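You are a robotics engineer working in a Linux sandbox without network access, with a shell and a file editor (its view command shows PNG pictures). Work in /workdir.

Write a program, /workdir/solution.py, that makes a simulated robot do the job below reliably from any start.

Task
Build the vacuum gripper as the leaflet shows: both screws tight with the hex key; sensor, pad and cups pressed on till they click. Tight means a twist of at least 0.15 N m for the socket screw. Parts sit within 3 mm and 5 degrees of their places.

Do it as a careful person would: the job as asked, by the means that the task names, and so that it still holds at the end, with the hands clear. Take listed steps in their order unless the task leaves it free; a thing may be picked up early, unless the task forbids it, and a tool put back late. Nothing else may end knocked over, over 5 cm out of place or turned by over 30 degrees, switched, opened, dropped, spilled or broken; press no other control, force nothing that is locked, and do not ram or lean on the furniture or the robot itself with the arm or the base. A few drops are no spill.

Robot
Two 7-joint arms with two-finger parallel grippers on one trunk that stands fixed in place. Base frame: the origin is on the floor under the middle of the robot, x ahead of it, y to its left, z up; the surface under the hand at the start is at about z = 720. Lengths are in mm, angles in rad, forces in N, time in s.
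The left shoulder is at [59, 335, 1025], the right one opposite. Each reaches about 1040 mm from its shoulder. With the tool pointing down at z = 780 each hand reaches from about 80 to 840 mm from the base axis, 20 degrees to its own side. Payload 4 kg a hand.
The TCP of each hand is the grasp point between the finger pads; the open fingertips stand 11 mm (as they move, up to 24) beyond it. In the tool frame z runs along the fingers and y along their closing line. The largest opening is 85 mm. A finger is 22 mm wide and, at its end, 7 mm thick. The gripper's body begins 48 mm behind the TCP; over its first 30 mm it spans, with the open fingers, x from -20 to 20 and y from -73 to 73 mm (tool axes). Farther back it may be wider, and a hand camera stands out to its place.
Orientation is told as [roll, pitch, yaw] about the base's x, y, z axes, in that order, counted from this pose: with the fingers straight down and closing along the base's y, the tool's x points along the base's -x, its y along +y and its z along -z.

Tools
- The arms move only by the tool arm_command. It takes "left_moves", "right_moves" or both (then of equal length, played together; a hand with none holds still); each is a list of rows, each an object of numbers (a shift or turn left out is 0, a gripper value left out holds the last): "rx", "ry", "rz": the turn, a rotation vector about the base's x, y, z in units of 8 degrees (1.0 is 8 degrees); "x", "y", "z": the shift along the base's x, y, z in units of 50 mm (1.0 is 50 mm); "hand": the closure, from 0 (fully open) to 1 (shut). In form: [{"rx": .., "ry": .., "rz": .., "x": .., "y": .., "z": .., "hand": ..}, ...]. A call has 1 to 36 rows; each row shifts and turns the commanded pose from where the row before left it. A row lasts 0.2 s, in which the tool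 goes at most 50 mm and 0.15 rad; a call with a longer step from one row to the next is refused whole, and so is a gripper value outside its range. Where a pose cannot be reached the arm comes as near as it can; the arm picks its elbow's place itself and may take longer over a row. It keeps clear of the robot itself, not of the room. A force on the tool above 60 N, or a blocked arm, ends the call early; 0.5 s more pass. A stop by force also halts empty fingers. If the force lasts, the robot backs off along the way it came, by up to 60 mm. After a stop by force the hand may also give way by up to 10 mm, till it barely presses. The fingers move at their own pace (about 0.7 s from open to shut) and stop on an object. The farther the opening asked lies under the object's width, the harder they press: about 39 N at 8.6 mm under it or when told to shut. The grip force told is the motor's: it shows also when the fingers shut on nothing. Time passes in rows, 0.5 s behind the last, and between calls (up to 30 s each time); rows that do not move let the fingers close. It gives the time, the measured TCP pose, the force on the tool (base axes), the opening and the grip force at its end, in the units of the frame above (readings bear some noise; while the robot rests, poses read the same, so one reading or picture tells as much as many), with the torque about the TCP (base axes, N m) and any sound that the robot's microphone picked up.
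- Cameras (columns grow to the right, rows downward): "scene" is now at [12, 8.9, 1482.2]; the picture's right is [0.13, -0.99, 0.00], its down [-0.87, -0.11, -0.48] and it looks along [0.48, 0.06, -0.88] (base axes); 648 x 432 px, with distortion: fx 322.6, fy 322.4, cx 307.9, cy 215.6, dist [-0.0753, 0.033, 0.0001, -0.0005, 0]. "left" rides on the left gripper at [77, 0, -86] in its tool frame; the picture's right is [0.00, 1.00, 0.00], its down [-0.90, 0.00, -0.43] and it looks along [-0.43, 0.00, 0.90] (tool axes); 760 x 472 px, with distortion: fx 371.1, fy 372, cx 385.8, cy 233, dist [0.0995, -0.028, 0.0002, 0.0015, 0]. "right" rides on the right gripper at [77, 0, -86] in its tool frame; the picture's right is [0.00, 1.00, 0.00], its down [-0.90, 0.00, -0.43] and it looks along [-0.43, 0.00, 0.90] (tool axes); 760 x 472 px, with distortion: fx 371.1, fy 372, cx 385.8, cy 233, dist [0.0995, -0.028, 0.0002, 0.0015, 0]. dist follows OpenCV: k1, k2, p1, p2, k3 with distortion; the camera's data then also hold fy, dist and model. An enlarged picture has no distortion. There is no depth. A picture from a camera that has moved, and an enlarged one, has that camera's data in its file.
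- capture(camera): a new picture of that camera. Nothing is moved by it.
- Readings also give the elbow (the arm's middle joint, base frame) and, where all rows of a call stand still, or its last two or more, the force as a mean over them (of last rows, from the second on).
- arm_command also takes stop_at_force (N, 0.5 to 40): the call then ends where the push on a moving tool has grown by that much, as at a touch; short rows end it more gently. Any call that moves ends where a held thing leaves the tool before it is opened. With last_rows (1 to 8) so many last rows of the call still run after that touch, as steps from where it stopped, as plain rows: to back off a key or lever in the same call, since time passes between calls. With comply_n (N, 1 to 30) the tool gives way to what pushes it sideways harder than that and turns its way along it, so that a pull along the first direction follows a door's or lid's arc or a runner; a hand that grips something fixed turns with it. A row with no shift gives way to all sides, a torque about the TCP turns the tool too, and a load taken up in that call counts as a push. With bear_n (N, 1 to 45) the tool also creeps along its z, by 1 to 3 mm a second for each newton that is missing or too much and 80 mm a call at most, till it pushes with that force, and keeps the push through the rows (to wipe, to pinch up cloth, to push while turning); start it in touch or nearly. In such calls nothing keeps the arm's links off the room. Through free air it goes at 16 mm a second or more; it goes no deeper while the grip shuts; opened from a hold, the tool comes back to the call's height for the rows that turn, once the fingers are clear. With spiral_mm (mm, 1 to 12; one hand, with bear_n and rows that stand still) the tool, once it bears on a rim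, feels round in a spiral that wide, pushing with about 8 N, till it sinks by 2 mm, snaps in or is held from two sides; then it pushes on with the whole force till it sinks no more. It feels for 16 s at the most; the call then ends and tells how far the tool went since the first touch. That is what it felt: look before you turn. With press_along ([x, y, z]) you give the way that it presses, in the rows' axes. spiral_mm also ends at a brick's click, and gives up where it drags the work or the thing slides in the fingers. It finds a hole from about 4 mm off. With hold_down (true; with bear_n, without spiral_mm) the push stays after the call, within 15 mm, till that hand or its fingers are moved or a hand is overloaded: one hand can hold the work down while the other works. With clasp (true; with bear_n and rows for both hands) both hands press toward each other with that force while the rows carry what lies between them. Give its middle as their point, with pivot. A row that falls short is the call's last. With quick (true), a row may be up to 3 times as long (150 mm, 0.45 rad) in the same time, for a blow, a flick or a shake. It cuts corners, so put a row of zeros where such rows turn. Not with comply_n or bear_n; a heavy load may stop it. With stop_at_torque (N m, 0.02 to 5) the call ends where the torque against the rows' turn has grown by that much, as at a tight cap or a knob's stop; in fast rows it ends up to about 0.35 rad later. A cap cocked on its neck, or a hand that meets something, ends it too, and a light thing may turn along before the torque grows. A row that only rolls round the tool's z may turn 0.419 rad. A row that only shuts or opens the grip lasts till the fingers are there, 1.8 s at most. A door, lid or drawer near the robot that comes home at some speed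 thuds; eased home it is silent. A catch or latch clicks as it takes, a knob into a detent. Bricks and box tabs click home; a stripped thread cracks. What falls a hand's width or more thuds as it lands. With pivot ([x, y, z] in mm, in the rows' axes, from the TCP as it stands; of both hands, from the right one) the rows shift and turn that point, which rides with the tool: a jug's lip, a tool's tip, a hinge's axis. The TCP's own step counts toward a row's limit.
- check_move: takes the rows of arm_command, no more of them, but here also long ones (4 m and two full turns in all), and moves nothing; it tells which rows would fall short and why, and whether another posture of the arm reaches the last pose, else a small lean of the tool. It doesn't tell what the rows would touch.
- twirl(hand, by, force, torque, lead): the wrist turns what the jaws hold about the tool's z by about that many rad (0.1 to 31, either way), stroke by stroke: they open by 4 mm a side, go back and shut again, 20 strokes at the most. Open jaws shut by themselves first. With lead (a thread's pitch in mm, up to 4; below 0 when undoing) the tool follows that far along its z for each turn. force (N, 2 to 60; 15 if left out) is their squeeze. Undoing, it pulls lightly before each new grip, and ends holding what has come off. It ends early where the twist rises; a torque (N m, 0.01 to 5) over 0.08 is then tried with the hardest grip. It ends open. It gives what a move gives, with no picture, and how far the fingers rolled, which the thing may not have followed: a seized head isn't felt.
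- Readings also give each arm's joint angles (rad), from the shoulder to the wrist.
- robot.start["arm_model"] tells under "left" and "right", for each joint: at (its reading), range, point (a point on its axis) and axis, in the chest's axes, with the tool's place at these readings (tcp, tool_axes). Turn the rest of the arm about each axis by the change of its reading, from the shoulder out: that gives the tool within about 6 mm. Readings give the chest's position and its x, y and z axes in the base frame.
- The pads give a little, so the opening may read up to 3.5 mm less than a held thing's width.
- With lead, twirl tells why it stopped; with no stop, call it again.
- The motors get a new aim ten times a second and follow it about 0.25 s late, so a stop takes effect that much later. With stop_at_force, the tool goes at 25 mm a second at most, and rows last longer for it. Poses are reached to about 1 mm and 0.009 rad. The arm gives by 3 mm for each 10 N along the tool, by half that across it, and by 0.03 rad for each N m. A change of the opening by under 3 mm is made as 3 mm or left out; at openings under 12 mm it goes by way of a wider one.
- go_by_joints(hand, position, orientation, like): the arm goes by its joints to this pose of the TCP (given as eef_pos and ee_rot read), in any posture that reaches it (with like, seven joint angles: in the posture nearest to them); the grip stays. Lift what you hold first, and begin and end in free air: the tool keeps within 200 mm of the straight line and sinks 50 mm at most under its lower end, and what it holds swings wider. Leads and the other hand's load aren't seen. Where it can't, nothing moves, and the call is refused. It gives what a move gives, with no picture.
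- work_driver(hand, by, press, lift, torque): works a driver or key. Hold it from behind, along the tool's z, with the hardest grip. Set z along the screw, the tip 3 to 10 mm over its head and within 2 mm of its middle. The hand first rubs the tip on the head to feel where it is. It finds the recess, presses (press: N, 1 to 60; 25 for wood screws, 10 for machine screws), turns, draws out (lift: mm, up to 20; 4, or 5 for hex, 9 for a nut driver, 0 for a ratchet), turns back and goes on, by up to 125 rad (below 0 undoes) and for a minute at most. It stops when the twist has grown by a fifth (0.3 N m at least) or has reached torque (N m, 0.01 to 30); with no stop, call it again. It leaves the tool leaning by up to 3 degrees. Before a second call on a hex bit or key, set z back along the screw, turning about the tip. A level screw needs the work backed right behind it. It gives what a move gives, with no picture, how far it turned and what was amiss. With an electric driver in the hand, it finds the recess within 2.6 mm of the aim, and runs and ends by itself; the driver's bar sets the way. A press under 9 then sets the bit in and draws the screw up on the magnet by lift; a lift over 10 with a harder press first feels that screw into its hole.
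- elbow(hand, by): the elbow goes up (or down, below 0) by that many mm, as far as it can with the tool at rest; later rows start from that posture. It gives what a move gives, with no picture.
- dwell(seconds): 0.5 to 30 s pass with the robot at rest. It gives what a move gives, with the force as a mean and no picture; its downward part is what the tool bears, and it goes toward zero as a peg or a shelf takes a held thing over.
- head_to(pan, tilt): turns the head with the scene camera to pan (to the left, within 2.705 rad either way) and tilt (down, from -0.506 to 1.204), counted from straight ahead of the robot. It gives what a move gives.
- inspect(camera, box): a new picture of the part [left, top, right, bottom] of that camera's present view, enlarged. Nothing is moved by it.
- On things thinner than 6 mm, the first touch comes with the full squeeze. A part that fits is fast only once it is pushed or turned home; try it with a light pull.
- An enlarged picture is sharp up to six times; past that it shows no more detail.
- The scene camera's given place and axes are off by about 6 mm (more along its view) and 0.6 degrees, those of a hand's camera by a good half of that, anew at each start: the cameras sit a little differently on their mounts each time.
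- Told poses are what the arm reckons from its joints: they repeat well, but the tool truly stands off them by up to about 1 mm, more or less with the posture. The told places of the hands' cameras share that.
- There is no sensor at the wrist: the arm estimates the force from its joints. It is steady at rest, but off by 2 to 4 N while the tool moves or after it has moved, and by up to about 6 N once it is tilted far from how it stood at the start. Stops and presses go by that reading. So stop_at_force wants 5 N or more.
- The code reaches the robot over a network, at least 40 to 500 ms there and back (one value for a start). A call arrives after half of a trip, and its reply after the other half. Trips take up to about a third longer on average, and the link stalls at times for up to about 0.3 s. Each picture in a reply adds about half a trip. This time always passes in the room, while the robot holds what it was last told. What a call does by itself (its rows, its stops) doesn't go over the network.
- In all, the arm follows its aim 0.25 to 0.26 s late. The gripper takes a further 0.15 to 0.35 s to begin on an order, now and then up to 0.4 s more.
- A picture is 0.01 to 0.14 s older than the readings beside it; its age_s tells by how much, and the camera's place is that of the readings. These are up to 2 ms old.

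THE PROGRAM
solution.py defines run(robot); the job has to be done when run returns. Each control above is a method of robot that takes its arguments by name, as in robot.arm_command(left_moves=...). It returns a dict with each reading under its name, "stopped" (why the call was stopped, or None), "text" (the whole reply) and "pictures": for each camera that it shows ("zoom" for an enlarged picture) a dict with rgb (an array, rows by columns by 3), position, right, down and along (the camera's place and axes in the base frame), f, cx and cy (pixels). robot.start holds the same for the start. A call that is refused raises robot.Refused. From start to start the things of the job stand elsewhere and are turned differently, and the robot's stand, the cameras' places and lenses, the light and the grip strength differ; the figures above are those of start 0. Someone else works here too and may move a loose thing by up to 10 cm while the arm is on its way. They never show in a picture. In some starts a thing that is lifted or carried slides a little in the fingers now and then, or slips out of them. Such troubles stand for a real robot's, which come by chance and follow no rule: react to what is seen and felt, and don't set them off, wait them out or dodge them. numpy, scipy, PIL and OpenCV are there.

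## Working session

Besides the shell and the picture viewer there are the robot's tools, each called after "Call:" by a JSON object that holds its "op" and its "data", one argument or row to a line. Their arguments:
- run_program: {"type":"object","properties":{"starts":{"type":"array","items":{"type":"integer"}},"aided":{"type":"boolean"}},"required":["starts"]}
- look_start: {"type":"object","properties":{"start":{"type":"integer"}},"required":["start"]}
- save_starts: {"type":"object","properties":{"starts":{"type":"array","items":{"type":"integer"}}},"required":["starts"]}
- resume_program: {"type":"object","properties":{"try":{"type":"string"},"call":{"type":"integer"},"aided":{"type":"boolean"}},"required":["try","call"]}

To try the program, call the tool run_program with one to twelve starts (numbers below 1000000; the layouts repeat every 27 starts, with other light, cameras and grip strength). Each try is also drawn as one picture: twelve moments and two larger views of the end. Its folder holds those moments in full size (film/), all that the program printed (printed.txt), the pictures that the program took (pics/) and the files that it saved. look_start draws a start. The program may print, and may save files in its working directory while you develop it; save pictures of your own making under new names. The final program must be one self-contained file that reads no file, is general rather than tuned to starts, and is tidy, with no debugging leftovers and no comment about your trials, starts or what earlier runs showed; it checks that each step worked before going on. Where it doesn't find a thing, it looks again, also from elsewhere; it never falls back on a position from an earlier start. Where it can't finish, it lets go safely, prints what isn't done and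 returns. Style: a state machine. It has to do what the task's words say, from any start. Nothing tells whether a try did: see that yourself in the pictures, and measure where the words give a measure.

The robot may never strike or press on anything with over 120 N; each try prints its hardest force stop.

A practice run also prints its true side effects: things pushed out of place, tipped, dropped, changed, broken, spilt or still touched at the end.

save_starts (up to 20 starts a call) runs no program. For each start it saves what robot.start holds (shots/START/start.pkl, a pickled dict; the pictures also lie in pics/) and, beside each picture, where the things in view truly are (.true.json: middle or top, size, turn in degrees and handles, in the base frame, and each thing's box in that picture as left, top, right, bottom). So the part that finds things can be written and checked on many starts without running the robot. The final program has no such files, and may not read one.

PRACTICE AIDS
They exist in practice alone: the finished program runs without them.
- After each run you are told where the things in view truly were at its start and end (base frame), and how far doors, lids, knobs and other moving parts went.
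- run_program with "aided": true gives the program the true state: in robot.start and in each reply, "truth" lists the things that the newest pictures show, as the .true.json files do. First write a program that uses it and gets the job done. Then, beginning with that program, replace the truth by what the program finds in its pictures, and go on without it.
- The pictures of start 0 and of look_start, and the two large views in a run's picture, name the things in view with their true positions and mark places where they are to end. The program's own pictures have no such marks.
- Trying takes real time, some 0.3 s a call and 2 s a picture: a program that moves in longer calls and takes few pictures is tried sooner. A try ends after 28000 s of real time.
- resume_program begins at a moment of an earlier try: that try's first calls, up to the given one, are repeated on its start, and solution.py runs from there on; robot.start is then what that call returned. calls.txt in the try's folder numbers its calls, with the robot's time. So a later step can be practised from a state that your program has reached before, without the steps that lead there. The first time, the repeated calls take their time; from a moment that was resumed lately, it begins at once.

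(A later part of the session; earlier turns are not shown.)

Call:
{"op": "run_program", "data": {
  "starts": [31,12,27,28,29,30,32,33,34,36,44,46],
  "aided": true
}}

```text
start 31: the program ran to its end; ended at 2570 s after 1387 calls; force stops 0; side effects: none; picture: runs/022_start31/film.png
truly, at the start (base frame, mm): flange gasket middle [523.0, -237.0, 736.0], turned -91.0 degrees; gripper plate middle [648.0, -232.0, 755.0], turned -94.0 degrees; stem spring middle [663.0, 162.0, 734.0], turned 97.0 degrees; guide collar middle [655.0, 9.0, 728.0], turned 89.0 degrees; stem spring middle [507.0, 41.0, 728.0], turned -97.0 degrees; guide collar middle [708.0, 32.0, 725.0], turned -91.0 degrees; stem spring middle [550.0, -57.0, 736.0], turned -124.0 degrees; guide collar middle [506.0, -88.0, 725.0], turned -61.0 degrees; stem spring middle [425.0, 27.0, 728.0], turned -61.0 degrees; guide collar middle [442.0, 68.0, 725.0], turned -62.0 degrees; lifting pad middle [704.0, 309.0, 737.0], turned 149.0 degrees; cell sensor middle [595.0, 339.0, 728.0], turned -150.0 degrees; socket screw middle [449.0, -320.0, 725.0], turned 172.0 degrees; socket screw middle [628.0, -356.0, 725.0], turned 144.0 degrees; suction cup middle [377.0, 74.0, 729.0], turned 13.0 degrees; suction cup middle [477.0, -14.0, 729.0], turned -84.0 degrees
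truly, at the end (base frame, mm): flange gasket middle [595.0, -30.0, 767.0], turned -90.0 degrees; gripper plate middle [595.0, -32.0, 790.0], turned -90.0 degrees; stem spring middle [645.0, 21.0, 785.0], turned 116.0 degrees; guide collar middle [545.0, -80.0, 798.0], turned 131.0 degrees; stem spring middle [646.0, -80.0, 785.0], turned -56.0 degrees; guide collar middle [645.0, 20.0, 798.0], turned -126.0 degrees; stem spring middle [545.0, -80.0, 785.0], turned -10.0 degrees; guide collar middle [645.0, -80.0, 798.0], turned -8.0 degrees; stem spring middle [545.0, 19.0, 785.0], turned -48.0 degrees; guide collar middle [545.0, 19.0, 798.0], turned -64.0 degrees; lifting pad middle [595.0, -30.0, 803.0], turned 40.0 degrees; cell sensor middle [595.0, -83.0, 782.0], turned -55.0 degrees; socket screw middle [574.0, -30.0, 770.0], turned 161.0 degrees; suction cup middle [545.0, 20.0, 813.0], turned 7.0 degrees; suction cup middle [645.0, -80.0, 813.0], turned -90.0 degrees; suction cup middle [645.0, 20.0, 813.0], turned -87.0 degrees
[753 1216s] insert: the screw does not go into its place
[1387 2570s] The gripper is built.
calls 1387 sim 2570 real 3592 cpu 299 MB 176

start 12: the program ran to its end; ended at 2246 s after 1243 calls; force stops 0; side effects: none; picture: runs/022_start12/film.png
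truly, at the start (base frame, mm): flange gasket middle [528.0, -283.0, 736.0], turned -100.0 degrees; gripper plate middle [654.0, -280.0, 755.0], turned -92.0 degrees; stem spring middle [632.0, 84.0, 734.0], turned -68.0 degrees; guide collar middle [648.0, 178.0, 731.0], turned 100.0 degrees; stem spring middle [589.0, 275.0, 728.0], turned 81.0 degrees; guide collar middle [636.0, 125.0, 731.0], turned -171.0 degrees; stem spring middle [448.0, 267.0, 728.0], turned -42.0 degrees; guide collar middle [556.0, 120.0, 731.0], turned 84.0 degrees; stem spring middle [541.0, -180.0, 728.0], turned -41.0 degrees; guide collar middle [475.0, 212.0, 725.0], turned -20.0 degrees; lifting pad middle [476.0, -78.0, 733.0], turned -110.0 degrees; cell sensor middle [427.0, 131.0, 728.0], turned 36.0 degrees; socket screw middle [464.0, -170.0, 725.0], turned 166.0 degrees; socket screw middle [611.0, -412.0, 725.0], turned -21.0 degrees; suction cup middle [582.0, -187.0, 729.0], turned -100.0 degrees; suction cup middle [444.0, 61.0, 729.0], turned 62.0 degrees
truly, at the end (base frame, mm): flange gasket middle [595.0, -80.0, 767.0], turned -90.0 degrees; gripper plate middle [595.0, -82.0, 790.0], turned -90.0 degrees; stem spring middle [645.0, -31.0, 785.0], turned -54.0 degrees; guide collar middle [544.0, -30.0, 798.0], turned 81.0 degrees; stem spring middle [544.0, -31.0, 785.0], turned 59.0 degrees; guide collar middle [645.0, -30.0, 798.0], turned 151.0 degrees; stem spring middle [545.0, -131.0, 785.0], turned -70.0 degrees; guide collar middle [645.0, -130.0, 798.0], turned 137.0 degrees; stem spring middle [644.0, -131.0, 785.0], turned -48.0 degrees; guide collar middle [545.0, -131.0, 798.0], turned -54.0 degrees; lifting pad middle [595.0, -81.0, 803.0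], turned -115.0 degrees; cell sensor middle [595.0, -134.0, 782.0], turned 78.0 degrees; socket screw middle [616.0, -80.0, 770.0], turned 134.0 degrees; socket screw middle [574.0, -80.0, 770.0], turned -34.0 degrees; suction cup middle [645.0, -130.0, 813.0], turned -142.0 degrees; suction cup middle [544.0, -31.0, 813.0], turned -86.0 degrees
[410 661s] lay_down: the fingers have closed further on the part
[519 1011s] tighten: the key has slid in the fingers
[616 1408s] tighten: the key has slid in the fingers
[882 1788s] pick: the collar is not seen where it was
[1243 2246s] The gripper is built.
calls 1243 sim 2246 real 3201 cpu 204 MB 182

start 27: the program ran to its end; ended at 2075 s after 1060 calls; force stops 0; side effects: none; picture: runs/022_start27/film.png
truly, at the start (base frame, mm): flange gasket middle [588.0, -221.0, 736.0], turned -91.0 degrees; gripper plate middle [477.0, -8.0, 741.0], turned 65.0 degrees; stem spring middle [499.0, 257.0, 728.0], turned 112.0 degrees; guide collar middle [550.0, 173.0, 731.0], turned 105.0 degrees; stem spring middle [665.0, 169.0, 734.0], turned 101.0 degrees; stem spring middle [480.0, 126.0, 728.0], turned -118.0 degrees; guide collar middle [767.0, 6.0, 725.0], turned -18.0 degrees; guide collar middle [596.0, 125.0, 731.0], turned 41.0 degrees; lifting pad middle [666.0, 230.0, 739.0], turned -60.0 degrees; cell sensor middle [568.0, 305.0, 728.0], turned 64.0 degrees; socket screw middle [667.0, -264.0, 731.0], turned 57.0 degrees; socket screw middle [579.0, -389.0, 725.0], turned 104.0 degrees; suction cup middle [761.0, -107.0, 729.0], turned 57.0 degrees; suction cup middle [679.0, 324.0, 729.0], turned 121.0 degrees; suction cup middle [658.0, 377.0, 729.0], turned 136.0 degrees;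 suction cup middle [554.0, -15.0, 729.0], turned -88.0 degrees
truly, at the end (base frame, mm): flange gasket middle [645.0, -30.0, 767.0], turned -90.0 degrees; gripper plate middle [645.0, -32.0, 790.0], turned -90.0 degrees; stem spring middle [595.0, -81.0, 785.0], turned 79.0 degrees; guide collar middle [594.0, 19.0, 798.0], turned 99.0 degrees; stem spring middle [695.0, -80.0, 785.0], turned 118.0 degrees; guide collar middle [595.0, -81.0, 798.0], turned -53.0 degrees; stem spring middle [595.0, 20.0, 785.0], turned -123.0 degrees; guide collar middle [695.0, 20.0, 798.0], turned -40.0 degrees; guide collar middle [695.0, -80.0, 798.0], turned 60.0 degrees; lifting pad middle [645.0, -30.0, 803.0], turned 17.0 degrees; cell sensor middle [645.0, -83.0, 782.0], turned 76.0 degrees; socket screw middle [666.0, -30.0, 770.0], turned -170.0 degrees; suction cup middle [694.0, 20.0, 813.0], turned 70.0 degrees; suction cup middle [695.0, -80.0, 813.0], turned 120.0 degrees; suction cup middle [594.0, 19.0, 813.0], turned 97.0 degrees; suction cup middle [595.0, -81.0, 813.0], turned -77.0 degrees
[598 1392s] pick: the fingers did not get the pad
[1003 1991s] lay_down: the cup cannot be put there as it lies in the fingers
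[1060 2075s] The gripper is built.
calls 1060 sim 2075 real 2926 cpu 180 MB 177

start 28: the program ran to its end; ended at 1869 s after 975 calls; force stops 0; side effects: none; picture: runs/022_start28/film.png
truly, at the start (base frame, mm): flange gasket middle [534.0, -188.0, 736.0], turned -92.0 degrees; gripper plate middle [467.0, -116.0, 748.0], turned 65.0 degrees; stem spring middle [632.0, -56.0, 728.0], turned -10.0 degrees; guide collar middle [534.0, 397.0, 725.0], turned -84.0 degrees; stem spring middle [611.0, 154.0, 734.0], turned -121.0 degrees; guide collar middle [604.0, -114.0, 731.0], turned -179.0 degrees; stem spring middle [390.0, 140.0, 728.0], turned -28.0 degrees; guide collar middle [459.0, 47.0, 725.0], turned -109.0 degrees; stem spring middle [701.0, 202.0, 734.0], turned 84.0 degrees; guide collar middle [678.0, 299.0, 731.0], turned -101.0 degrees; lifting pad middle [698.0, -9.0, 733.0], turned 159.0 degrees; cell sensor middle [670.0, 69.0, 728.0], turned 39.0 degrees; socket screw middle [500.0, -306.0, 725.0], turned 115.0 degrees; socket screw middle [647.0, -89.0, 725.0], turned 62.0 degrees; suction cup middle [609.0, 398.0, 729.0], turned -134.0 degrees; suction cup middle [479.0, 95.0, 729.0], turned 130.0 degrees
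truly, at the end (base frame, mm): flange gasket middle [595.0, 20.0, 767.0], turned -90.0 degrees; gripper plate middle [595.0, 18.0, 790.0], turned -90.0 degrees; stem spring middle [644.0, -30.0, 785.0], turned -57.0 degrees; guide collar middle [545.0, -29.0, 798.0], turned -132.0 degrees; stem spring middle [645.0, 70.0, 785.0], turned -175.0 degrees; guide collar middle [645.0, 70.0, 798.0], turned -169.0 degrees; guide collar middle [644.0, -30.0, 798.0], turned -112.0 degrees; stem spring middle [545.0, -30.0, 785.0], turned 44.0 degrees; guide collar middle [545.0, 70.0, 798.0], turned 175.0 degrees; lifting pad middle [595.0, 20.0, 803.0], turned 139.0 degrees; cell sensor middle [594.0, -33.0, 782.0], turned 83.0 degrees; socket screw middle [574.0, 20.0, 770.0], turned 155.0 degrees; socket screw middle [616.0, 20.0, 770.0], turned -149.0 degrees; suction cup middle [545.0, 70.0, 813.0], turned -171.0 degrees; suction cup middle [644.0, -30.0, 813.0], turned 115.0 degrees; suction cup middle [645.0, 70.0, 813.0], turned -5.0 degrees
[975 1869s] The gripper is built.
calls 975 sim 1869 real 2860 cpu 189 MB 192

start 29: the program ran to its end; ended at 2489 s after 1078 calls; force stops 0; side effects: none; picture: runs/022_start29/film.png
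truly, at the start (base frame, mm): flange gasket middle [559.0, -189.0, 734.0], turned -90.0 degrees; gripper plate middle [605.0, -50.0, 748.0], turned 178.0 degrees; stem spring middle [714.0, 94.0, 728.0], turned 28.0 degrees; guide collar middle [398.0, 85.0, 725.0], turned -151.0 degrees; stem spring middle [464.0, 208.0, 728.0], turned 105.0 degrees; guide collar middle [661.0, -220.0, 731.0], turned 33.0 degrees; stem spring middle [829.0, 244.0, 728.0], turned 96.0 degrees; guide collar middle [698.0, 196.0, 731.0], turned 16.0 degrees; stem spring middle [442.0, -11.0, 728.0], turned 108.0 degrees; guide collar middle [466.0, 105.0, 725.0], turned -18.0 degrees; lifting pad middle [699.0, 421.0, 733.0], turned -137.0 degrees; cell sensor middle [674.0, 52.0, 728.0], turned 172.0 degrees; socket screw middle [660.0, -336.0, 725.0], turned 1.0 degrees; socket screw middle [652.0, -139.0, 731.0], turned 37.0 degrees; suction cup middle [514.0, 170.0, 735.0], turned -98.0 degrees; suction cup middle [505.0, 57.0, 729.0], turned 64.0 degrees
truly, at the end (base frame, mm): flange gasket middle [595.0, 20.0, 767.0], turned -90.0 degrees; gripper plate middle [596.0, 19.0, 790.0], turned -90.0 degrees; stem spring middle [645.0, 71.0, 785.0], turned 40.0 degrees; guide collar middle [546.0, -29.0, 798.0], turned -166.0 degrees; stem spring middle [546.0, 70.0, 785.0], turned 86.0 degrees; guide collar middle [646.0, -29.0, 798.0], turned -20.0 degrees; stem spring middle [546.0, -29.0, 785.0], turned 83.0 degrees; guide collar middle [646.0, 70.0, 798.0], turned -14.0 degrees; stem spring middle [645.0, -29.0, 785.0], turned 107.0 degrees; guide collar middle [546.0, 70.0, 798.0], turned -24.0 degrees; lifting pad middle [596.0, 20.0, 803.0], turned 175.0 degrees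; cell sensor middle [596.0, -33.0, 782.0], turned -70.0 degrees; socket screw middle [574.0, 20.0, 770.0], turned 136.0 degrees; suction cup middle [545.0, 70.0, 813.0], turned -83.0 degrees; suction cup middle [646.0, -29.0, 813.0], turned 54.0 degrees; suction cup middle [645.0, 71.0, 813.0], turned 3.0 degrees
[339 722s] insert: the fingers have closed further on the part
[419 882s] check: the screw at (21, 0) does not sit right
[498 1035s] check: the screw at (21, 0) does not sit right
[1078 2489s] The gripper is built.
calls 1078 sim 2489 real 3413 cpu 234 MB 202

start 30: the program ran to its end; ended at 2287 s after 1174 calls; force stops 0; side effects: none; picture: runs/022_start30/film.png
truly, at the start (base frame, mm): flange gasket middle [525.0, -280.0, 736.0], turned -90.0 degrees; gripper plate middle [625.0, -223.0, 750.0], turned 32.0 degrees; stem spring middle [582.0, 91.0, 734.0], turned -19.0 degrees; guide collar middle [712.0, 44.0, 728.0], turned -92.0 degrees; stem spring middle [568.0, 279.0, 728.0], turned -35.0 degrees; guide collar middle [641.0, 30.0, 729.0], turned -177.0 degrees; stem spring middle [506.0, -20.0, 728.0], turned -177.0 degrees; guide collar middle [493.0, -133.0, 725.0], turned -109.0 degrees; stem spring middle [549.0, 126.0, 734.0], turned 153.0 degrees; guide collar middle [587.0, 157.0, 731.0], turned -162.0 degrees; lifting pad middle [723.0, 210.0, 737.0], turned -88.0 degrees; cell sensor middle [484.0, 18.0, 728.0], turned -176.0 degrees; socket screw middle [654.0, -512.0, 725.0], turned -10.0 degrees; socket screw middle [489.0, -370.0, 725.0], turned 172.0 degrees; suction cup middle [373.0, 52.0, 729.0], turned -155.0 degrees; suction cup middle [529.0, 83.0, 735.0], turned 46.0 degrees
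truly, at the end (base frame, mm): flange gasket middle [595.0, -80.0, 767.0], turned -90.0 degrees; gripper plate middle [595.0, -81.0, 790.0], turned -90.0 degrees; stem spring middle [645.0, -29.0, 785.0], turned -51.0 degrees; guide collar middle [545.0, -30.0, 798.0], turned -148.0 degrees; stem spring middle [545.0, -129.0, 785.0], turned -87.0 degrees; guide collar middle [645.0, -29.0, 798.0], turned -157.0 degrees; stem spring middle [645.0, -129.0, 785.0], turned -160.0 degrees; guide collar middle [645.0, -129.0, 798.0], turned -85.0 degrees; stem spring middle [545.0, -30.0, 785.0], turned 94.0 degrees; guide collar middle [545.0, -130.0, 798.0], turned 169.0 degrees; lifting pad middle [595.0, -80.0, 803.0], turned 154.0 degrees; cell sensor middle [595.0, -133.0, 782.0], turned 90.0 degrees; socket screw middle [574.0, -80.0, 770.0], turned -87.0 degrees; suction cup middle [544.0, -30.0, 813.0], turned -176.0 degrees; suction cup middle [645.0, -129.0, 813.0], turned -3.0 degrees; suction cup middle [644.0, -29.0, 813.0], turned -107.0 degrees
[492 860s] pick: the screw is not seen where it was
[571 1008s] lay_down: the fingers have closed further on the part
[1174 2287s] The gripper is built.
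calls 1174 sim 2287 real 3236 cpu 248 MB 203

start 32: the program ran to its end; ended at 1923 s after 1042 calls; force stops 0; side effects: none; picture: runs/022_start32/film.png
truly, at the start (base frame, mm): flange gasket middle [517.0, -126.0, 736.0], turned -92.0 degrees; gripper plate middle [645.0, -43.0, 752.0], turned -121.0 degrees; stem spring middle [533.0, 145.0, 728.0], turned 9.0 degrees; guide collar middle [448.0, -7.0, 725.0], turned -122.0 degrees; stem spring middle [476.0, 416.0, 728.0], turned -63.0 degrees; guide collar middle [668.0, 411.0, 725.0], turned -109.0 degrees; stem spring middle [669.0, 458.0, 728.0], turned 146.0 degrees; guide collar middle [325.0, 183.0, 725.0], turned 147.0 degrees; stem spring middle [631.0, 300.0, 734.0], turned 81.0 degrees; guide collar middle [627.0, 463.0, 725.0], turned 112.0 degrees; lifting pad middle [546.0, 253.0, 739.0], turned 96.0 degrees; cell sensor middle [752.0, 309.0, 728.0], turned 123.0 degrees; socket screw middle [666.0, -290.0, 725.0], turned 138.0 degrees; socket screw middle [430.0, -146.0, 725.0], turned -57.0 degrees; suction cup middle [460.0, 312.0, 729.0], turned -101.0 degrees; suction cup middle [654.0, 158.0, 729.0], turned -169.0 degrees
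truly, at the end (base frame, mm): flange gasket middle [595.0, 70.0, 767.0], turned -90.0 degrees; gripper plate middle [595.0, 68.0, 790.0], turned -90.0 degrees; stem spring middle [645.0, 119.0, 785.0], turned 51.0 degrees; guide collar middle [645.0, 119.0, 798.0], turned -112.0 degrees; stem spring middle [545.0, 119.0, 785.0], turned -102.0 degrees; guide collar middle [544.0, 120.0, 798.0], turned -137.0 degrees; stem spring middle [545.0, 19.0, 785.0], turned 96.0 degrees; stem spring middle [644.0, 19.0, 785.0], turned 78.0 degrees; guide collar middle [545.0, 19.0, 798.0], turned 59.0 degrees; lifting pad middle [595.0, 69.0, 803.0], turned 86.0 degrees; cell sensor middle [595.0, 16.0, 782.0], turned 62.0 degrees; suction cup middle [545.0, 19.0, 813.0], turned 167.0 degrees; suction cup middle [645.0, 119.0, 813.0], turned -128.0 degrees; suction cup middle [645.0, 19.0, 813.0], turned 149.0 degrees; suction cup middle [545.0, 119.0, 813.0], turned 4.0 degrees; t-handle hex key middle [575.0, -351.0, 777.0], turned 0.0 degrees
[315 500s] pick: the fingers have closed further on the part
[371 588s] pick: the screw is not seen where it was
[493 983s] tighten: the key has slid in the fingers
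[501 994s] return_key: the fingers have closed further on the part
[1042 1923s] The gripper is built.
calls 1042 sim 1923 real 2864 cpu 173 MB 185

start 33: the program ran to its end; ended at 2261 s after 1103 calls; force stops 0; side effects: none; picture: runs/022_start33/film.png
truly, at the start (base frame, mm): flange gasket middle [575.0, -330.0, 736.0], turned -90.0 degrees; gripper plate middle [690.0, -332.0, 755.0], turned -90.0 degrees; stem spring middle [810.0, 137.0, 728.0], turned -147.0 degrees; guide collar middle [525.0, -138.0, 725.0], turned 142.0 degrees; stem spring middle [472.0, 54.0, 728.0], turned 18.0 degrees; guide collar middle [601.0, -128.0, 733.0], turned 85.0 degrees; stem spring middle [702.0, 138.0, 734.0], turned 140.0 degrees; guide collar middle [399.0, 61.0, 725.0], turned 35.0 degrees; stem spring middle [696.0, 87.0, 734.0], turned -86.0 degrees; guide collar middle [463.0, -97.0, 725.0], turned -139.0 degrees; lifting pad middle [630.0, -15.0, 739.0], turned 24.0 degrees; cell sensor middle [585.0, -213.0, 728.0], turned 42.0 degrees; socket screw middle [679.0, -250.0, 725.0], turned -26.0 degrees; socket screw middle [505.0, -224.0, 725.0], turned 117.0 degrees; suction cup middle [732.0, -147.0, 729.0], turned -32.0 degrees; suction cup middle [435.0, 112.0, 729.0], turned -45.0 degrees
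truly, at the end (base frame, mm): flange gasket middle [645.0, -130.0, 767.0], turned -90.0 degrees; gripper plate middle [645.0, -132.0, 790.0], turned -90.0 degrees; stem spring middle [595.0, -181.0, 785.0], turned -153.0 degrees; guide collar middle [694.0, -79.0, 798.0], turned 129.0 degrees; stem spring middle [595.0, -80.0, 785.0], turned 18.0 degrees; guide collar middle [595.0, -180.0, 798.0], turned 91.0 degrees; stem spring middle [695.0, -179.0, 785.0], turned 97.0 degrees; guide collar middle [595.0, -80.0, 798.0], turned 6.0 degrees; stem spring middle [694.0, -79.0, 785.0], turned -75.0 degrees; guide collar middle [695.0, -179.0, 798.0], turned -156.0 degrees; lifting pad middle [645.0, -130.0, 803.0], turned 7.0 degrees; cell sensor middle [645.0, -183.0, 782.0], turned 56.0 degrees; socket screw middle [624.0, -130.0, 770.0], turned -177.0 degrees; socket screw middle [666.0, -130.0, 770.0], turned 132.0 degrees; suction cup middle [695.0, -180.0, 813.0], turned -12.0 degrees; suction cup middle [595.0, -180.0, 813.0], turned -80.0 degrees
[490 904s] check: the screw at (21, 0) does not sit right
[1103 2260s] The gripper is built.
calls 1103 sim 2260 real 3174 cpu 198 MB 197

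start 34: the program ran to its end; ended at 2109 s after 993 calls; force stops 0; side effects: none; picture: runs/022_start34/film.png
truly, at the start (base frame, mm): flange gasket middle [544.0, -239.0, 736.0], turned -93.0 degrees; gripper plate middle [679.0, -345.0, 745.0], turned 119.0 degrees; stem spring middle [394.0, -106.0, 728.0], turned 137.0 degrees; guide collar middle [687.0, -78.0, 725.0], turned 150.0 degrees; stem spring middle [511.0, -14.0, 728.0], turned 162.0 degrees; guide collar middle [487.0, -150.0, 725.0], turned 30.0 degrees; stem spring middle [682.0, 0.0, 728.0], turned -78.0 degrees; guide collar middle [548.0, -51.0, 733.0], turned 94.0 degrees; stem spring middle [539.0, 134.0, 734.0], turned 122.0 degrees; guide collar middle [647.0, 215.0, 731.0], turned 35.0 degrees; lifting pad middle [799.0, 280.0, 733.0], turned -150.0 degrees; cell sensor middle [428.0, 34.0, 728.0], turned 125.0 degrees; socket screw middle [631.0, -127.0, 725.0], turned 14.0 degrees; socket screw middle [574.0, -108.0, 725.0], turned 81.0 degrees; suction cup middle [474.0, -46.0, 729.0], turned -1.0 degrees; suction cup middle [504.0, 27.0, 729.0], turned 149.0 degrees
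truly, at the end (base frame, mm): flange gasket middle [595.0, -30.0, 767.0], turned -90.0 degrees; gripper plate middle [595.0, -32.0, 790.0], turned -90.0 degrees; stem spring middle [544.0, -79.0, 785.0], turned 173.0 degrees; guide collar middle [645.0, 21.0, 798.0], turned 171.0 degrees; stem spring middle [645.0, -79.0, 785.0], turned -167.0 degrees; guide collar middle [644.0, -79.0, 798.0], turned -40.0 degrees; stem spring middle [645.0, 21.0, 785.0], turned -90.0 degrees; guide collar middle [545.0, -80.0, 798.0], turned 44.0 degrees; stem spring middle [544.0, 20.0, 785.0], turned 112.0 degrees; guide collar middle [545.0, 20.0, 798.0], turned 26.0 degrees; lifting pad middle [595.0, -30.0, 803.0], turned 175.0 degrees; cell sensor middle [595.0, -83.0, 782.0], turned -75.0 degrees; socket screw middle [574.0, -30.0, 770.0], turned -96.0 degrees; socket screw middle [616.0, -30.0, 770.0], turned -171.0 degrees; suction cup middle [645.0, -80.0, 813.0], turned -9.0 degrees; suction cup middle [544.0, 20.0, 813.0], turned 143.0 degrees
[993 2109s] The gripper is built.
calls 993 sim 2109 real 2946 cpu 168 MB 180

start 36: the program ran to its end; ended at 2256 s after 1198 calls; force stops 0; side effects: none; picture: runs/022_start36/film.png
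truly, at the start (base frame, mm): flange gasket middle [572.0, -228.0, 736.0], turned -95.0 degrees; gripper plate middle [700.0, -145.0, 748.0], turned 179.0 degrees; stem spring middle [694.0, 18.0, 736.0], turned 105.0 degrees; guide collar middle [565.0, -19.0, 725.0], turned -7.0 degrees; stem spring middle [535.0, 32.0, 728.0], turned 128.0 degrees; guide collar middle [558.0, -127.0, 725.0], turned 83.0 degrees; stem spring middle [450.0, 325.0, 728.0], turned 89.0 degrees; guide collar middle [746.0, 86.0, 731.0], turned 112.0 degrees; stem spring middle [706.0, 181.0, 734.0], turned 29.0 degrees; guide collar middle [642.0, 185.0, 731.0], turned 141.0 degrees; lifting pad middle [641.0, 360.0, 733.0], turned -65.0 degrees; cell sensor middle [637.0, 121.0, 734.0], turned -21.0 degrees; socket screw middle [608.0, -191.0, 731.0], turned -109.0 degrees; socket screw middle [567.0, -379.0, 725.0], turned -109.0 degrees; suction cup middle [596.0, -66.0, 737.0], turned -103.0 degrees; suction cup middle [810.0, 252.0, 729.0], turned -80.0 degrees
truly, at the end (base frame, mm): flange gasket middle [645.0, -31.0, 767.0], turned -89.0 degrees; gripper plate middle [645.0, -32.0, 790.0], turned -90.0 degrees; stem spring middle [595.0, 20.0, 785.0], turned 134.0 degrees; guide collar middle [695.0, -80.0, 798.0], turned 26.0 degrees; stem spring middle [695.0, -80.0, 785.0], turned 85.0 degrees; guide collar middle [595.0, 19.0, 798.0], turned 115.0 degrees; stem spring middle [595.0, -81.0, 785.0], turned 48.0 degrees; guide collar middle [695.0, 19.0, 798.0], turned 79.0 degrees; stem spring middle [695.0, 19.0, 785.0], turned 21.0 degrees; guide collar middle [595.0, -81.0, 798.0], turned 116.0 degrees; lifting pad middle [645.0, -31.0, 803.0], turned -102.0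 degrees; cell sensor middle [645.0, -84.0, 782.0], turned 96.0 degrees; socket screw middle [666.0, -30.0, 770.0], turned 134.0 degrees; suction cup middle [695.0, -80.0, 813.0], turned -155.0 degrees; suction cup middle [595.0, -81.0, 813.0], turned -113.0 degrees; suction cup middle [695.0, 20.0, 813.0], turned -7.0 degrees
[482 741s] insert: the screw does not go into its place
[825 1787s] pick: the spring is not seen where it was
[1198 2256s] The gripper is built.
calls 1198 sim 2256 real 3248 cpu 208 MB 181

start 44: the program ran to its end; ended at 2288 s after 1252 calls; force stops 0; side effects: none; picture: runs/022_start44/film.png
truly, at the start (base frame, mm): flange gasket middle [575.0, -230.0, 736.0], turned -90.0 degrees; gripper plate middle [694.0, -253.0, 754.0], turned 71.0 degrees; stem spring middle [764.0, -13.0, 728.0], turned -63.0 degrees; guide collar middle [607.0, 248.0, 731.0], turned 96.0 degrees; stem spring middle [780.0, 237.0, 728.0], turned -145.0 degrees; guide collar middle [588.0, -45.0, 729.0], turned -52.0 degrees; stem spring middle [685.0, 150.0, 734.0], turned 140.0 degrees; guide collar middle [733.0, 66.0, 725.0], turned -164.0 degrees; stem spring middle [437.0, 115.0, 728.0], turned -65.0 degrees; guide collar middle [431.0, 212.0, 725.0], turned -61.0 degrees; lifting pad middle [633.0, 350.0, 733.0], turned 62.0 degrees; cell sensor middle [645.0, 46.0, 728.0], turned 53.0 degrees; socket screw middle [707.0, -441.0, 725.0], turned 155.0 degrees; socket screw middle [587.0, -322.0, 725.0], turned 106.0 degrees; suction cup middle [751.0, 106.0, 735.0], turned -136.0 degrees; suction cup middle [532.0, -22.0, 729.0], turned -168.0 degrees
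truly, at the end (base frame, mm): flange gasket middle [645.0, -30.0, 767.0], turned -90.0 degrees; gripper plate middle [645.0, -33.0, 790.0], turned -90.0 degrees; stem spring middle [694.0, 20.0, 785.0], turned -95.0 degrees; guide collar middle [695.0, -80.0, 798.0], turned 61.0 degrees; stem spring middle [695.0, -80.0, 785.0], turned 179.0 degrees; guide collar middle [596.0, -81.0, 798.0], turned -67.0 degrees; stem spring middle [595.0, -82.0, 785.0], turned 103.0 degrees; guide collar middle [694.0, 20.0, 798.0], turned -133.0 degrees; stem spring middle [595.0, 19.0, 785.0], turned -82.0 degrees; guide collar middle [594.0, 19.0, 798.0], turned -78.0 degrees; lifting pad middle [645.0, -31.0, 803.0], turned 31.0 degrees; cell sensor middle [645.0, -84.0, 782.0], turned 100.0 degrees; socket screw middle [624.0, -30.0, 770.0], turned 65.0 degrees; suction cup middle [694.0, 20.0, 813.0], turned -141.0 degrees; suction cup middle [695.0, -80.0, 813.0], turned 178.0 degrees; suction cup middle [594.0, 19.0, 813.0], turned -15.0 degrees
[352 598s] lay_down: the fingers have closed further on the part
[703 1511s] insert: the fingers have closed further on the part
[742 1578s] pick: the spring is not seen where it was
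[808 1686s] pick: the spring is not seen where it was
[909 1821s] insert: the spring does not go into its place
[1252 2288s] The gripper is built.
calls 1252 sim 2288 real 3413 cpu 256 MB 185

start 46: the program ran to its end; ended at 2454 s after 1135 calls; force stops 0; side effects: none; picture: runs/022_start46/film.png
truly, at the start (base frame, mm): flange gasket middle [658.0, -283.0, 734.0], turned -89.0 degrees; gripper plate middle [751.0, -169.0, 748.0], turned 12.0 degrees; stem spring middle [795.0, 288.0, 728.0], turned -63.0 degrees; guide collar middle [646.0, -72.0, 733.0], turned 7.0 degrees; stem spring middle [458.0, 115.0, 728.0], turned 148.0 degrees; guide collar middle [856.0, 269.0, 725.0], turned -101.0 degrees; stem spring middle [592.0, 78.0, 734.0], turned 66.0 degrees; guide collar middle [771.0, 146.0, 731.0], turned -23.0 degrees; stem spring middle [660.0, 285.0, 728.0], turned -101.0 degrees; guide collar middle [513.0, 153.0, 725.0], turned -8.0 degrees; lifting pad middle [692.0, 45.0, 739.0], turned -142.0 degrees; cell sensor middle [558.0, -172.0, 728.0], turned -2.0 degrees; socket screw middle [576.0, -449.0, 725.0], turned 99.0 degrees; socket screw middle [598.0, -216.0, 731.0], turned 166.0 degrees; suction cup middle [824.0, 85.0, 729.0], turned -53.0 degrees; suction cup middle [546.0, 114.0, 729.0], turned -87.0 degrees
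truly, at the end (base frame, mm): flange gasket middle [695.0, -80.0, 767.0], turned -90.0 degrees; gripper plate middle [695.0, -82.0, 790.0], turned -90.0 degrees; stem spring middle [645.0, -131.0, 785.0], turned -98.0 degrees; guide collar middle [745.0, -130.0, 798.0], turned -21.0 degrees; stem spring middle [745.0, -130.0, 785.0], turned 171.0 degrees; guide collar middle [645.0, -131.0, 798.0], turned -142.0 degrees; stem spring middle [745.0, -30.0, 785.0], turned 65.0 degrees; guide collar middle [745.0, -30.0, 798.0], turned -30.0 degrees; stem spring middle [644.0, -31.0, 785.0], turned -102.0 degrees; guide collar middle [644.0, -31.0, 798.0], turned -24.0 degrees; lifting pad middle [695.0, -80.0, 803.0], turned -151.0 degrees; cell sensor middle [695.0, -133.0, 782.0], turned 103.0 degrees; socket screw middle [716.0, -80.0, 770.0], turned 171.0 degrees; suction cup middle [644.0, -31.0, 813.0], turned -17.0 degrees; suction cup middle [645.0, -131.0, 813.0], turned 23.0 degrees; suction cup middle [745.0, -130.0, 813.0], turned -12.0 degrees
[386 710s] check: the screw at (21, 0) does not sit right
[762 1822s] pick: the spring is not seen where it was
[1135 2454s] The gripper is built.
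calls 1135 sim 2454 real 3316 cpu 198 MB 195
```

```bash
cd /workdir && ls runs/022_start32 | grep -v "^o\|^p[0-9]\|^ck" && ls runs/022_start32/film
grep -h "work_driver" runs/022_*/log.txt | grep -o "turned: [0-9.]*|stopped: [a-z ]*" | sed 's/turned: [0-9.]*|//' | sort | uniq -c; grep -c "no recess" runs/022_*/log.txt; grep -h "measure_screw" runs/022_*/log.txt | wc -l
```

```text
calls.txt
film
film.png
log.txt
pics
printed.txt
solution.py
00_0s.png
01_55s.png
02_100s.png
03_171s.png
04_288s.png
05_401s.png
06_621s.png
07_862s.png
08_1081s.png
09_1405s.png
10_1640s.png
11_1923s.png
      5 stopped: the bit has found no recess 
     25 stopped: the twist has grown 
runs/022_start12/log.txt:2
runs/022_start27/log.txt:0
runs/022_start28/log.txt:0
runs/022_start29/log.txt:0
runs/022_start30/log.txt:0
runs/022_start31/log.txt:0
runs/022_start32/log.txt:0
runs/022_start33/log.txt:0
runs/022_start34/log.txt:0
runs/022_start36/log.txt:4
runs/022_start44/log.txt:0
runs/022_start46/log.txt:4
30
```

View /workdir/runs/022_start32/film.png

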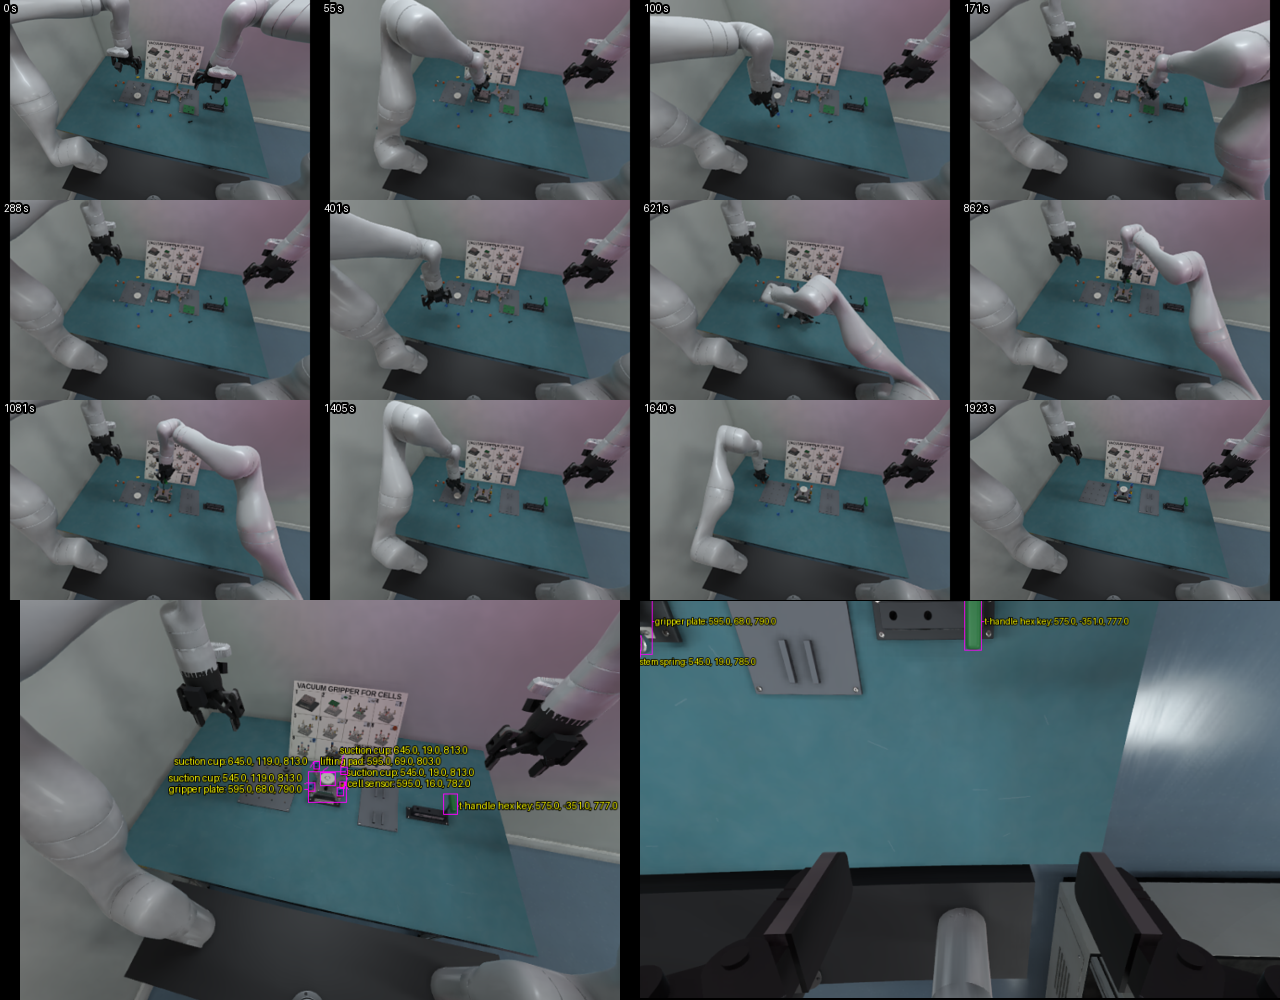

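```bash
cd /workdir && cat lg; ./lg 022_start29 385 425 190 | grep -v " go \|settle"; echo; ./lg 022_start33 465 500 190 | grep -v " go \|settle"; echo;  ./lg 022_start46 360 395 190 | grep -v " go \|settle"
```

```text
#!/bin/bash
# lg run from to [width]
awk -v a=$2 -v b=$3 '$1>=a && $1<=b' runs/$1/log.txt | grep -v -E " go | = |will_be_shut_in|\[\] -> \[|let_go|measure_work|   \. \[| recognise | sightings |  hover |  pick | choose | recover |!! " | sed -E 's/ +/ /g; s/(plan|unblock) \[left right\] /\1 /; s/ \[\[<.*\]\] / .. /' | awk '{k=$3 $4 $5; if(k!=p || $3!="plan")print; p=k}' | cut -c1-${4:-150}
 389 820.1 locate R screw [305.3 60. 726.6] screw[305.3 60. 726.6] -> <305.4 74.4 722.2 t79@-89 y1> err[ 0.6 -0.3 0.1] tilt81 cpu1.1
 389 820.1 plan screw[ 652.4 -140.1 730.3] .. -> [12.18 (right at <650.5 -125.5 727.5 t79@-83 y-83> tool <654.1 -153.1 756.0 t155@97 y97> w13 way1) (right at <615.7 19.2 769.8 t0@0 y120> too
 389 820.1 plan screw[305.6 59.7 725.1] .. -> [8.46 (left at <305.4 74.4 722.2 t79@-89 y91> tool <305.9 36.9 746.7 t137@91 y-89> w13 way1) (left at <615.7 19.2 769.8 t0@0 y180> tool <598.8 1
 389 820.1 pick 
 393 836.3 refit screw 0.86 moved [-0.2 -0.6 -0. ] turned0.2 err[ 0.5 -0.9 0.1] tilt81
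 394 841.0 feel left <305.8 36.2 746.6 t137@91 y-89> -> -0.01 at[305.2 35.7 746.1] F[-0.4 -1.1 -3.5] op22.4 
 398 847.1 set_width left 4.00 -> None op12.2 gf25.1 F[-0.6 0. -2.9] 
 400 850.6 insert 
 400 850.6 insert L screw at (21, 0)
 402 857.0 still_holds L -> True op11.6 gf22.0 
 403 857.0 refit screw 0.67 moved [ 0.5 -0.1 0. ] turned0.0 err[0.3 0.4 2.3] tilt2
 403 857.0 measure_grip L -> 0.52 <-10.9 0.0 43.4 t144@0 y180> screw[616.3 19.4 820.3] op11.60 err[0.3 0.4 2.3] tilt2 
 404 857.0 refit plate 0.71 moved [-0.7 -0.8 0.2] turned0.0 err[ 0.1 2.1 -0.1] tilt0
 404 857.0 refit plate 0.71 moved [-0. 0.1 0. ] turned0.1 err[ 0. 2.2 -0.1] tilt0
 405 860.9 feel left <598.4 19.2 822.9 t144@-0 y-0> -> -0.34 at[598.1 20.1 822.6] F[-1. -1. -0.2] op11.6 
 409 867.2 feel left <598.4 19.2 811.7 t144@-0 y-0> step=3 -> -0.04 at[598.6 19.1 811.7] F[1.4 1. 1.1] op11.6 
 409 867.2 lower L <598.4 19.2 811.7 t144@-0 y-0> 7.20 -> True 
 410 868.8 . arm_command {} heard: thud [598.1 18.8 811.3] F [0.3 0.7 0.5]
 410 868.8 set_width left 22.00 -> None op21.8 gf0.0 F[0.3 0.7 0.5] 
 411 870.6 check 
 413 872.2 refit screw 0.21 moved [ 0.5 -0.7 0.5] turned0.4 err[120.6 -17.6 52.8] tilt82
 416 876.8 refit screw 0.04 moved [ 0. -0.3 0.9] turned0.2 err[120.1 -17.1 53.1] tilt82
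 419 881.6 refit screw 0.06 moved [-0.5 -0. 1.8] turned0.1 err[119.6 -16.8 54. ] tilt82
 419 881.6 PRINT check: the screw at (21, 0) does not sit right
 419 881.6 make_sure screw[615. 19.2 777.2]
 425 889.8 locate L screw [615. 19.2 777.2] screw[615. 19.2 777.2] -> None cpu2.3
 425 889.8 search [screw] [615. 19.2 777.2] 150 False

 466 866.7 refit screw 0.98 moved [-0.5 0.3 0.1] turned0.6 err[ 0.4 -0.8 -0.2] tilt81
 467 870.9 feel left <480.8 192.3 746.8 t135@-178 y2> -> -0.97 at[481.1 191.8 745.2] F[ 1.7 1.6 -0.9] op22.2 
 469 873.6 set_width left 4.00 -> None op12.9 gf26.4 F[ 1. 0.8 -1.5] 
 471 876.6 insert 
 471 876.6 insert L screw at (21, 0)
 473 882.1 still_holds L -> True op12.9 gf26.9 
 474 882.1 refit screw 0.70 moved [ 0.2 -0.2 0. ] turned0.4 err[ 1.4 -1.2 0.4] tilt4
 474 882.1 measure_grip L -> 0.39 <-10.6 0.2 45.1 t144@0 y180> screw[ 666.4 -131.2 821.4] op12.90 err[ 1.4 -1.2 0.4] tilt4 
 475 882.1 refit plate 0.66 moved [-0.6 0.1 0. ] turned0.0 err[ 1.3 0.9 -0.3] tilt0
 475 882.1 refit plate 0.67 moved [-0. -0.1 0. ] turned0.2 err[ 1.3 0.8 -0.3] tilt0
 476 885.5 feel left <648.6 -130.9 824.1 t144@-0 y0> -> -0.58 at[ 648.9 -131.2 823.5] F[-3.2 -1.7 0.9] op12.9 
 480 890.9 feel left <648.6 -130.9 812.9 t144@-0 y0> step=3 -> 0.50 at[ 648.4 -130.1 813.4] F[-1. -1.4 1.3] op12.9 
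 480 890.9 lower L <648.6 -130.9 812.9 t144@-0 y0> 7.20 -> True 
 481 892.3 set_width left 22.00 -> None op21.4 gf0.1 F[-1.9 -1.2 0.8] 
 482 894.0 check 
 484 895.3 refit screw 0.34 moved [0.6 0.1 0.2] turned0.2 err[-1.1 -0.1 -1.7] tilt16
 487 899.1 refit screw 0.10 moved [ 0.1 0.5 -1.5] turned0.2 err[-1.6 0.3 -3.4] tilt16
 490 904.3 refit screw 0.26 moved [ 0.2 -1.4 -1.6] turned0.5 err[-1.5 -1.5 -3.6] tilt16
 490 904.3 PRINT check: the screw at (21, 0) does not sit right
 490 904.3 make_sure screw[ 666.3 -131.1 777.1]
 497 917.6 locate R screw [ 666.3 -131.1 777.1] screw[ 666.3 -131.1 777.1] -> <664.4 -129.6 765.0 t16@-23 y1> err[ 0.2 -0.3 0.4] tilt16 cpu2.6
 497 917.6 plan screw[ 668.2 -131.3 779.4] .. -> [3.37 (right at <664.4 -129.6 765.0 t16@-23 y-172> tool <673.0 -135.1 810.6 t171@128 y7> w13 way1) (right at <666.2 -131.1 763.1 t0@0 y180> t
 497 917.6 pick 
 500 924.2 refit screw 0.71 moved [ 0.2 -0.3 -0. ] turned0.6 err[ 0.4 -0.6 0.4] tilt16

 362 673.0 refit screw 0.97 moved [ 0.2 -1.1 -0.2] turned0.3 err[-0.3 -2. 0.1] tilt78
 363 676.2 feel right <607.0 -238.3 753.3 t138@115 y-65> -> -0.65 at[ 606.5 -237.9 752.9] F[ 0. -2.1 1.2] op22.3 
 365 679.0 set_width right 4.00 -> None op11.5 gf19.7 F[-0.5 -1.2 0.9] 
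 367 682.0 insert 
 367 682.0 insert R screw at (21, 0)
 369 687.9 still_holds R -> True op11.5 gf20.3 
 370 687.9 refit screw 0.70 moved [-0.4 -0.1 -0. ] turned0.1 err[ 0.3 -0.4 2.5] tilt4
 370 687.9 measure_grip R -> 0.42 <-10.8 0.1 43.5 t144@0 y180> screw[715.3 -81.4 820.5] op11.50 err[ 0.3 -0.4 2.5] tilt4 
 371 687.9 refit plate 0.59 moved [-0.9 0. 0.1] turned0.0 err[-1.6 1. -0.2] tilt0
 371 687.9 refit plate 0.62 moved [-0. -0.2 0. ] turned0.2 err[-1.7 0.8 -0.2] tilt0
 372 691.1 feel right <697.6 -81.1 822.8 t144@0 y0> -> -0.17 at[696.9 -80.3 822.7] F[2.2 1. 3.9] op11.5 
 376 696.5 feel right <697.6 -81.1 811.6 t144@0 y0> step=3 -> 0.67 at[698. -81.1 812.3] F[0.4 0.7 6.5] op11.5 
 376 696.5 lower R <697.6 -81.1 811.6 t144@0 y0> 7.20 -> True 
 377 697.9 set_width right 22.00 -> None op21.6 gf0.1 F[ 1.1 -0.9 3.3] 
 378 699.4 check 
 380 700.8 refit screw 0.10 moved [0.4 0. 0.2] turned0.1 err[-4.3 -1.1 -4.7] tilt20
 383 704.7 refit screw 0.19 moved [-0.1 -0.2 -0.7] turned0.1 err[-4.8 -1.3 -5.6] tilt20
 386 710.4 refit screw 0.13 moved [-0.2 -0.3 -0. ] turned0.2 err[-4.8 -1.4 -4.9] tilt20
 386 710.4 PRINT check: the screw at (21, 0) does not sit right
 386 710.4 make_sure screw[714.3 -81.1 777.1]
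 392 718.9 locate R screw [714.3 -81.1 777.1] screw[714.3 -81.1 777.1] -> <712.9 -81.8 768.7 t20@8 y-2> err[-1.1 -1.2 0.8] tilt20 cpu3.0
 392 718.9 plan screw[717.9 -81.2 782.8] .. -> [3.77 (right at <712.9 -81.8 768.7 t20@8 y-172> tool <723.3 -80.4 814.5 t173@8 y8> w13 way1) (right at <714.3 -81.1 763.6 t0@-94 y176> tool <70
 392 718.9 pick 
 395 726.1 refit screw 1.00 moved [0.7 0.1 0. ] turned0.2 err[-0.4 -1. 0.8] tilt20
```

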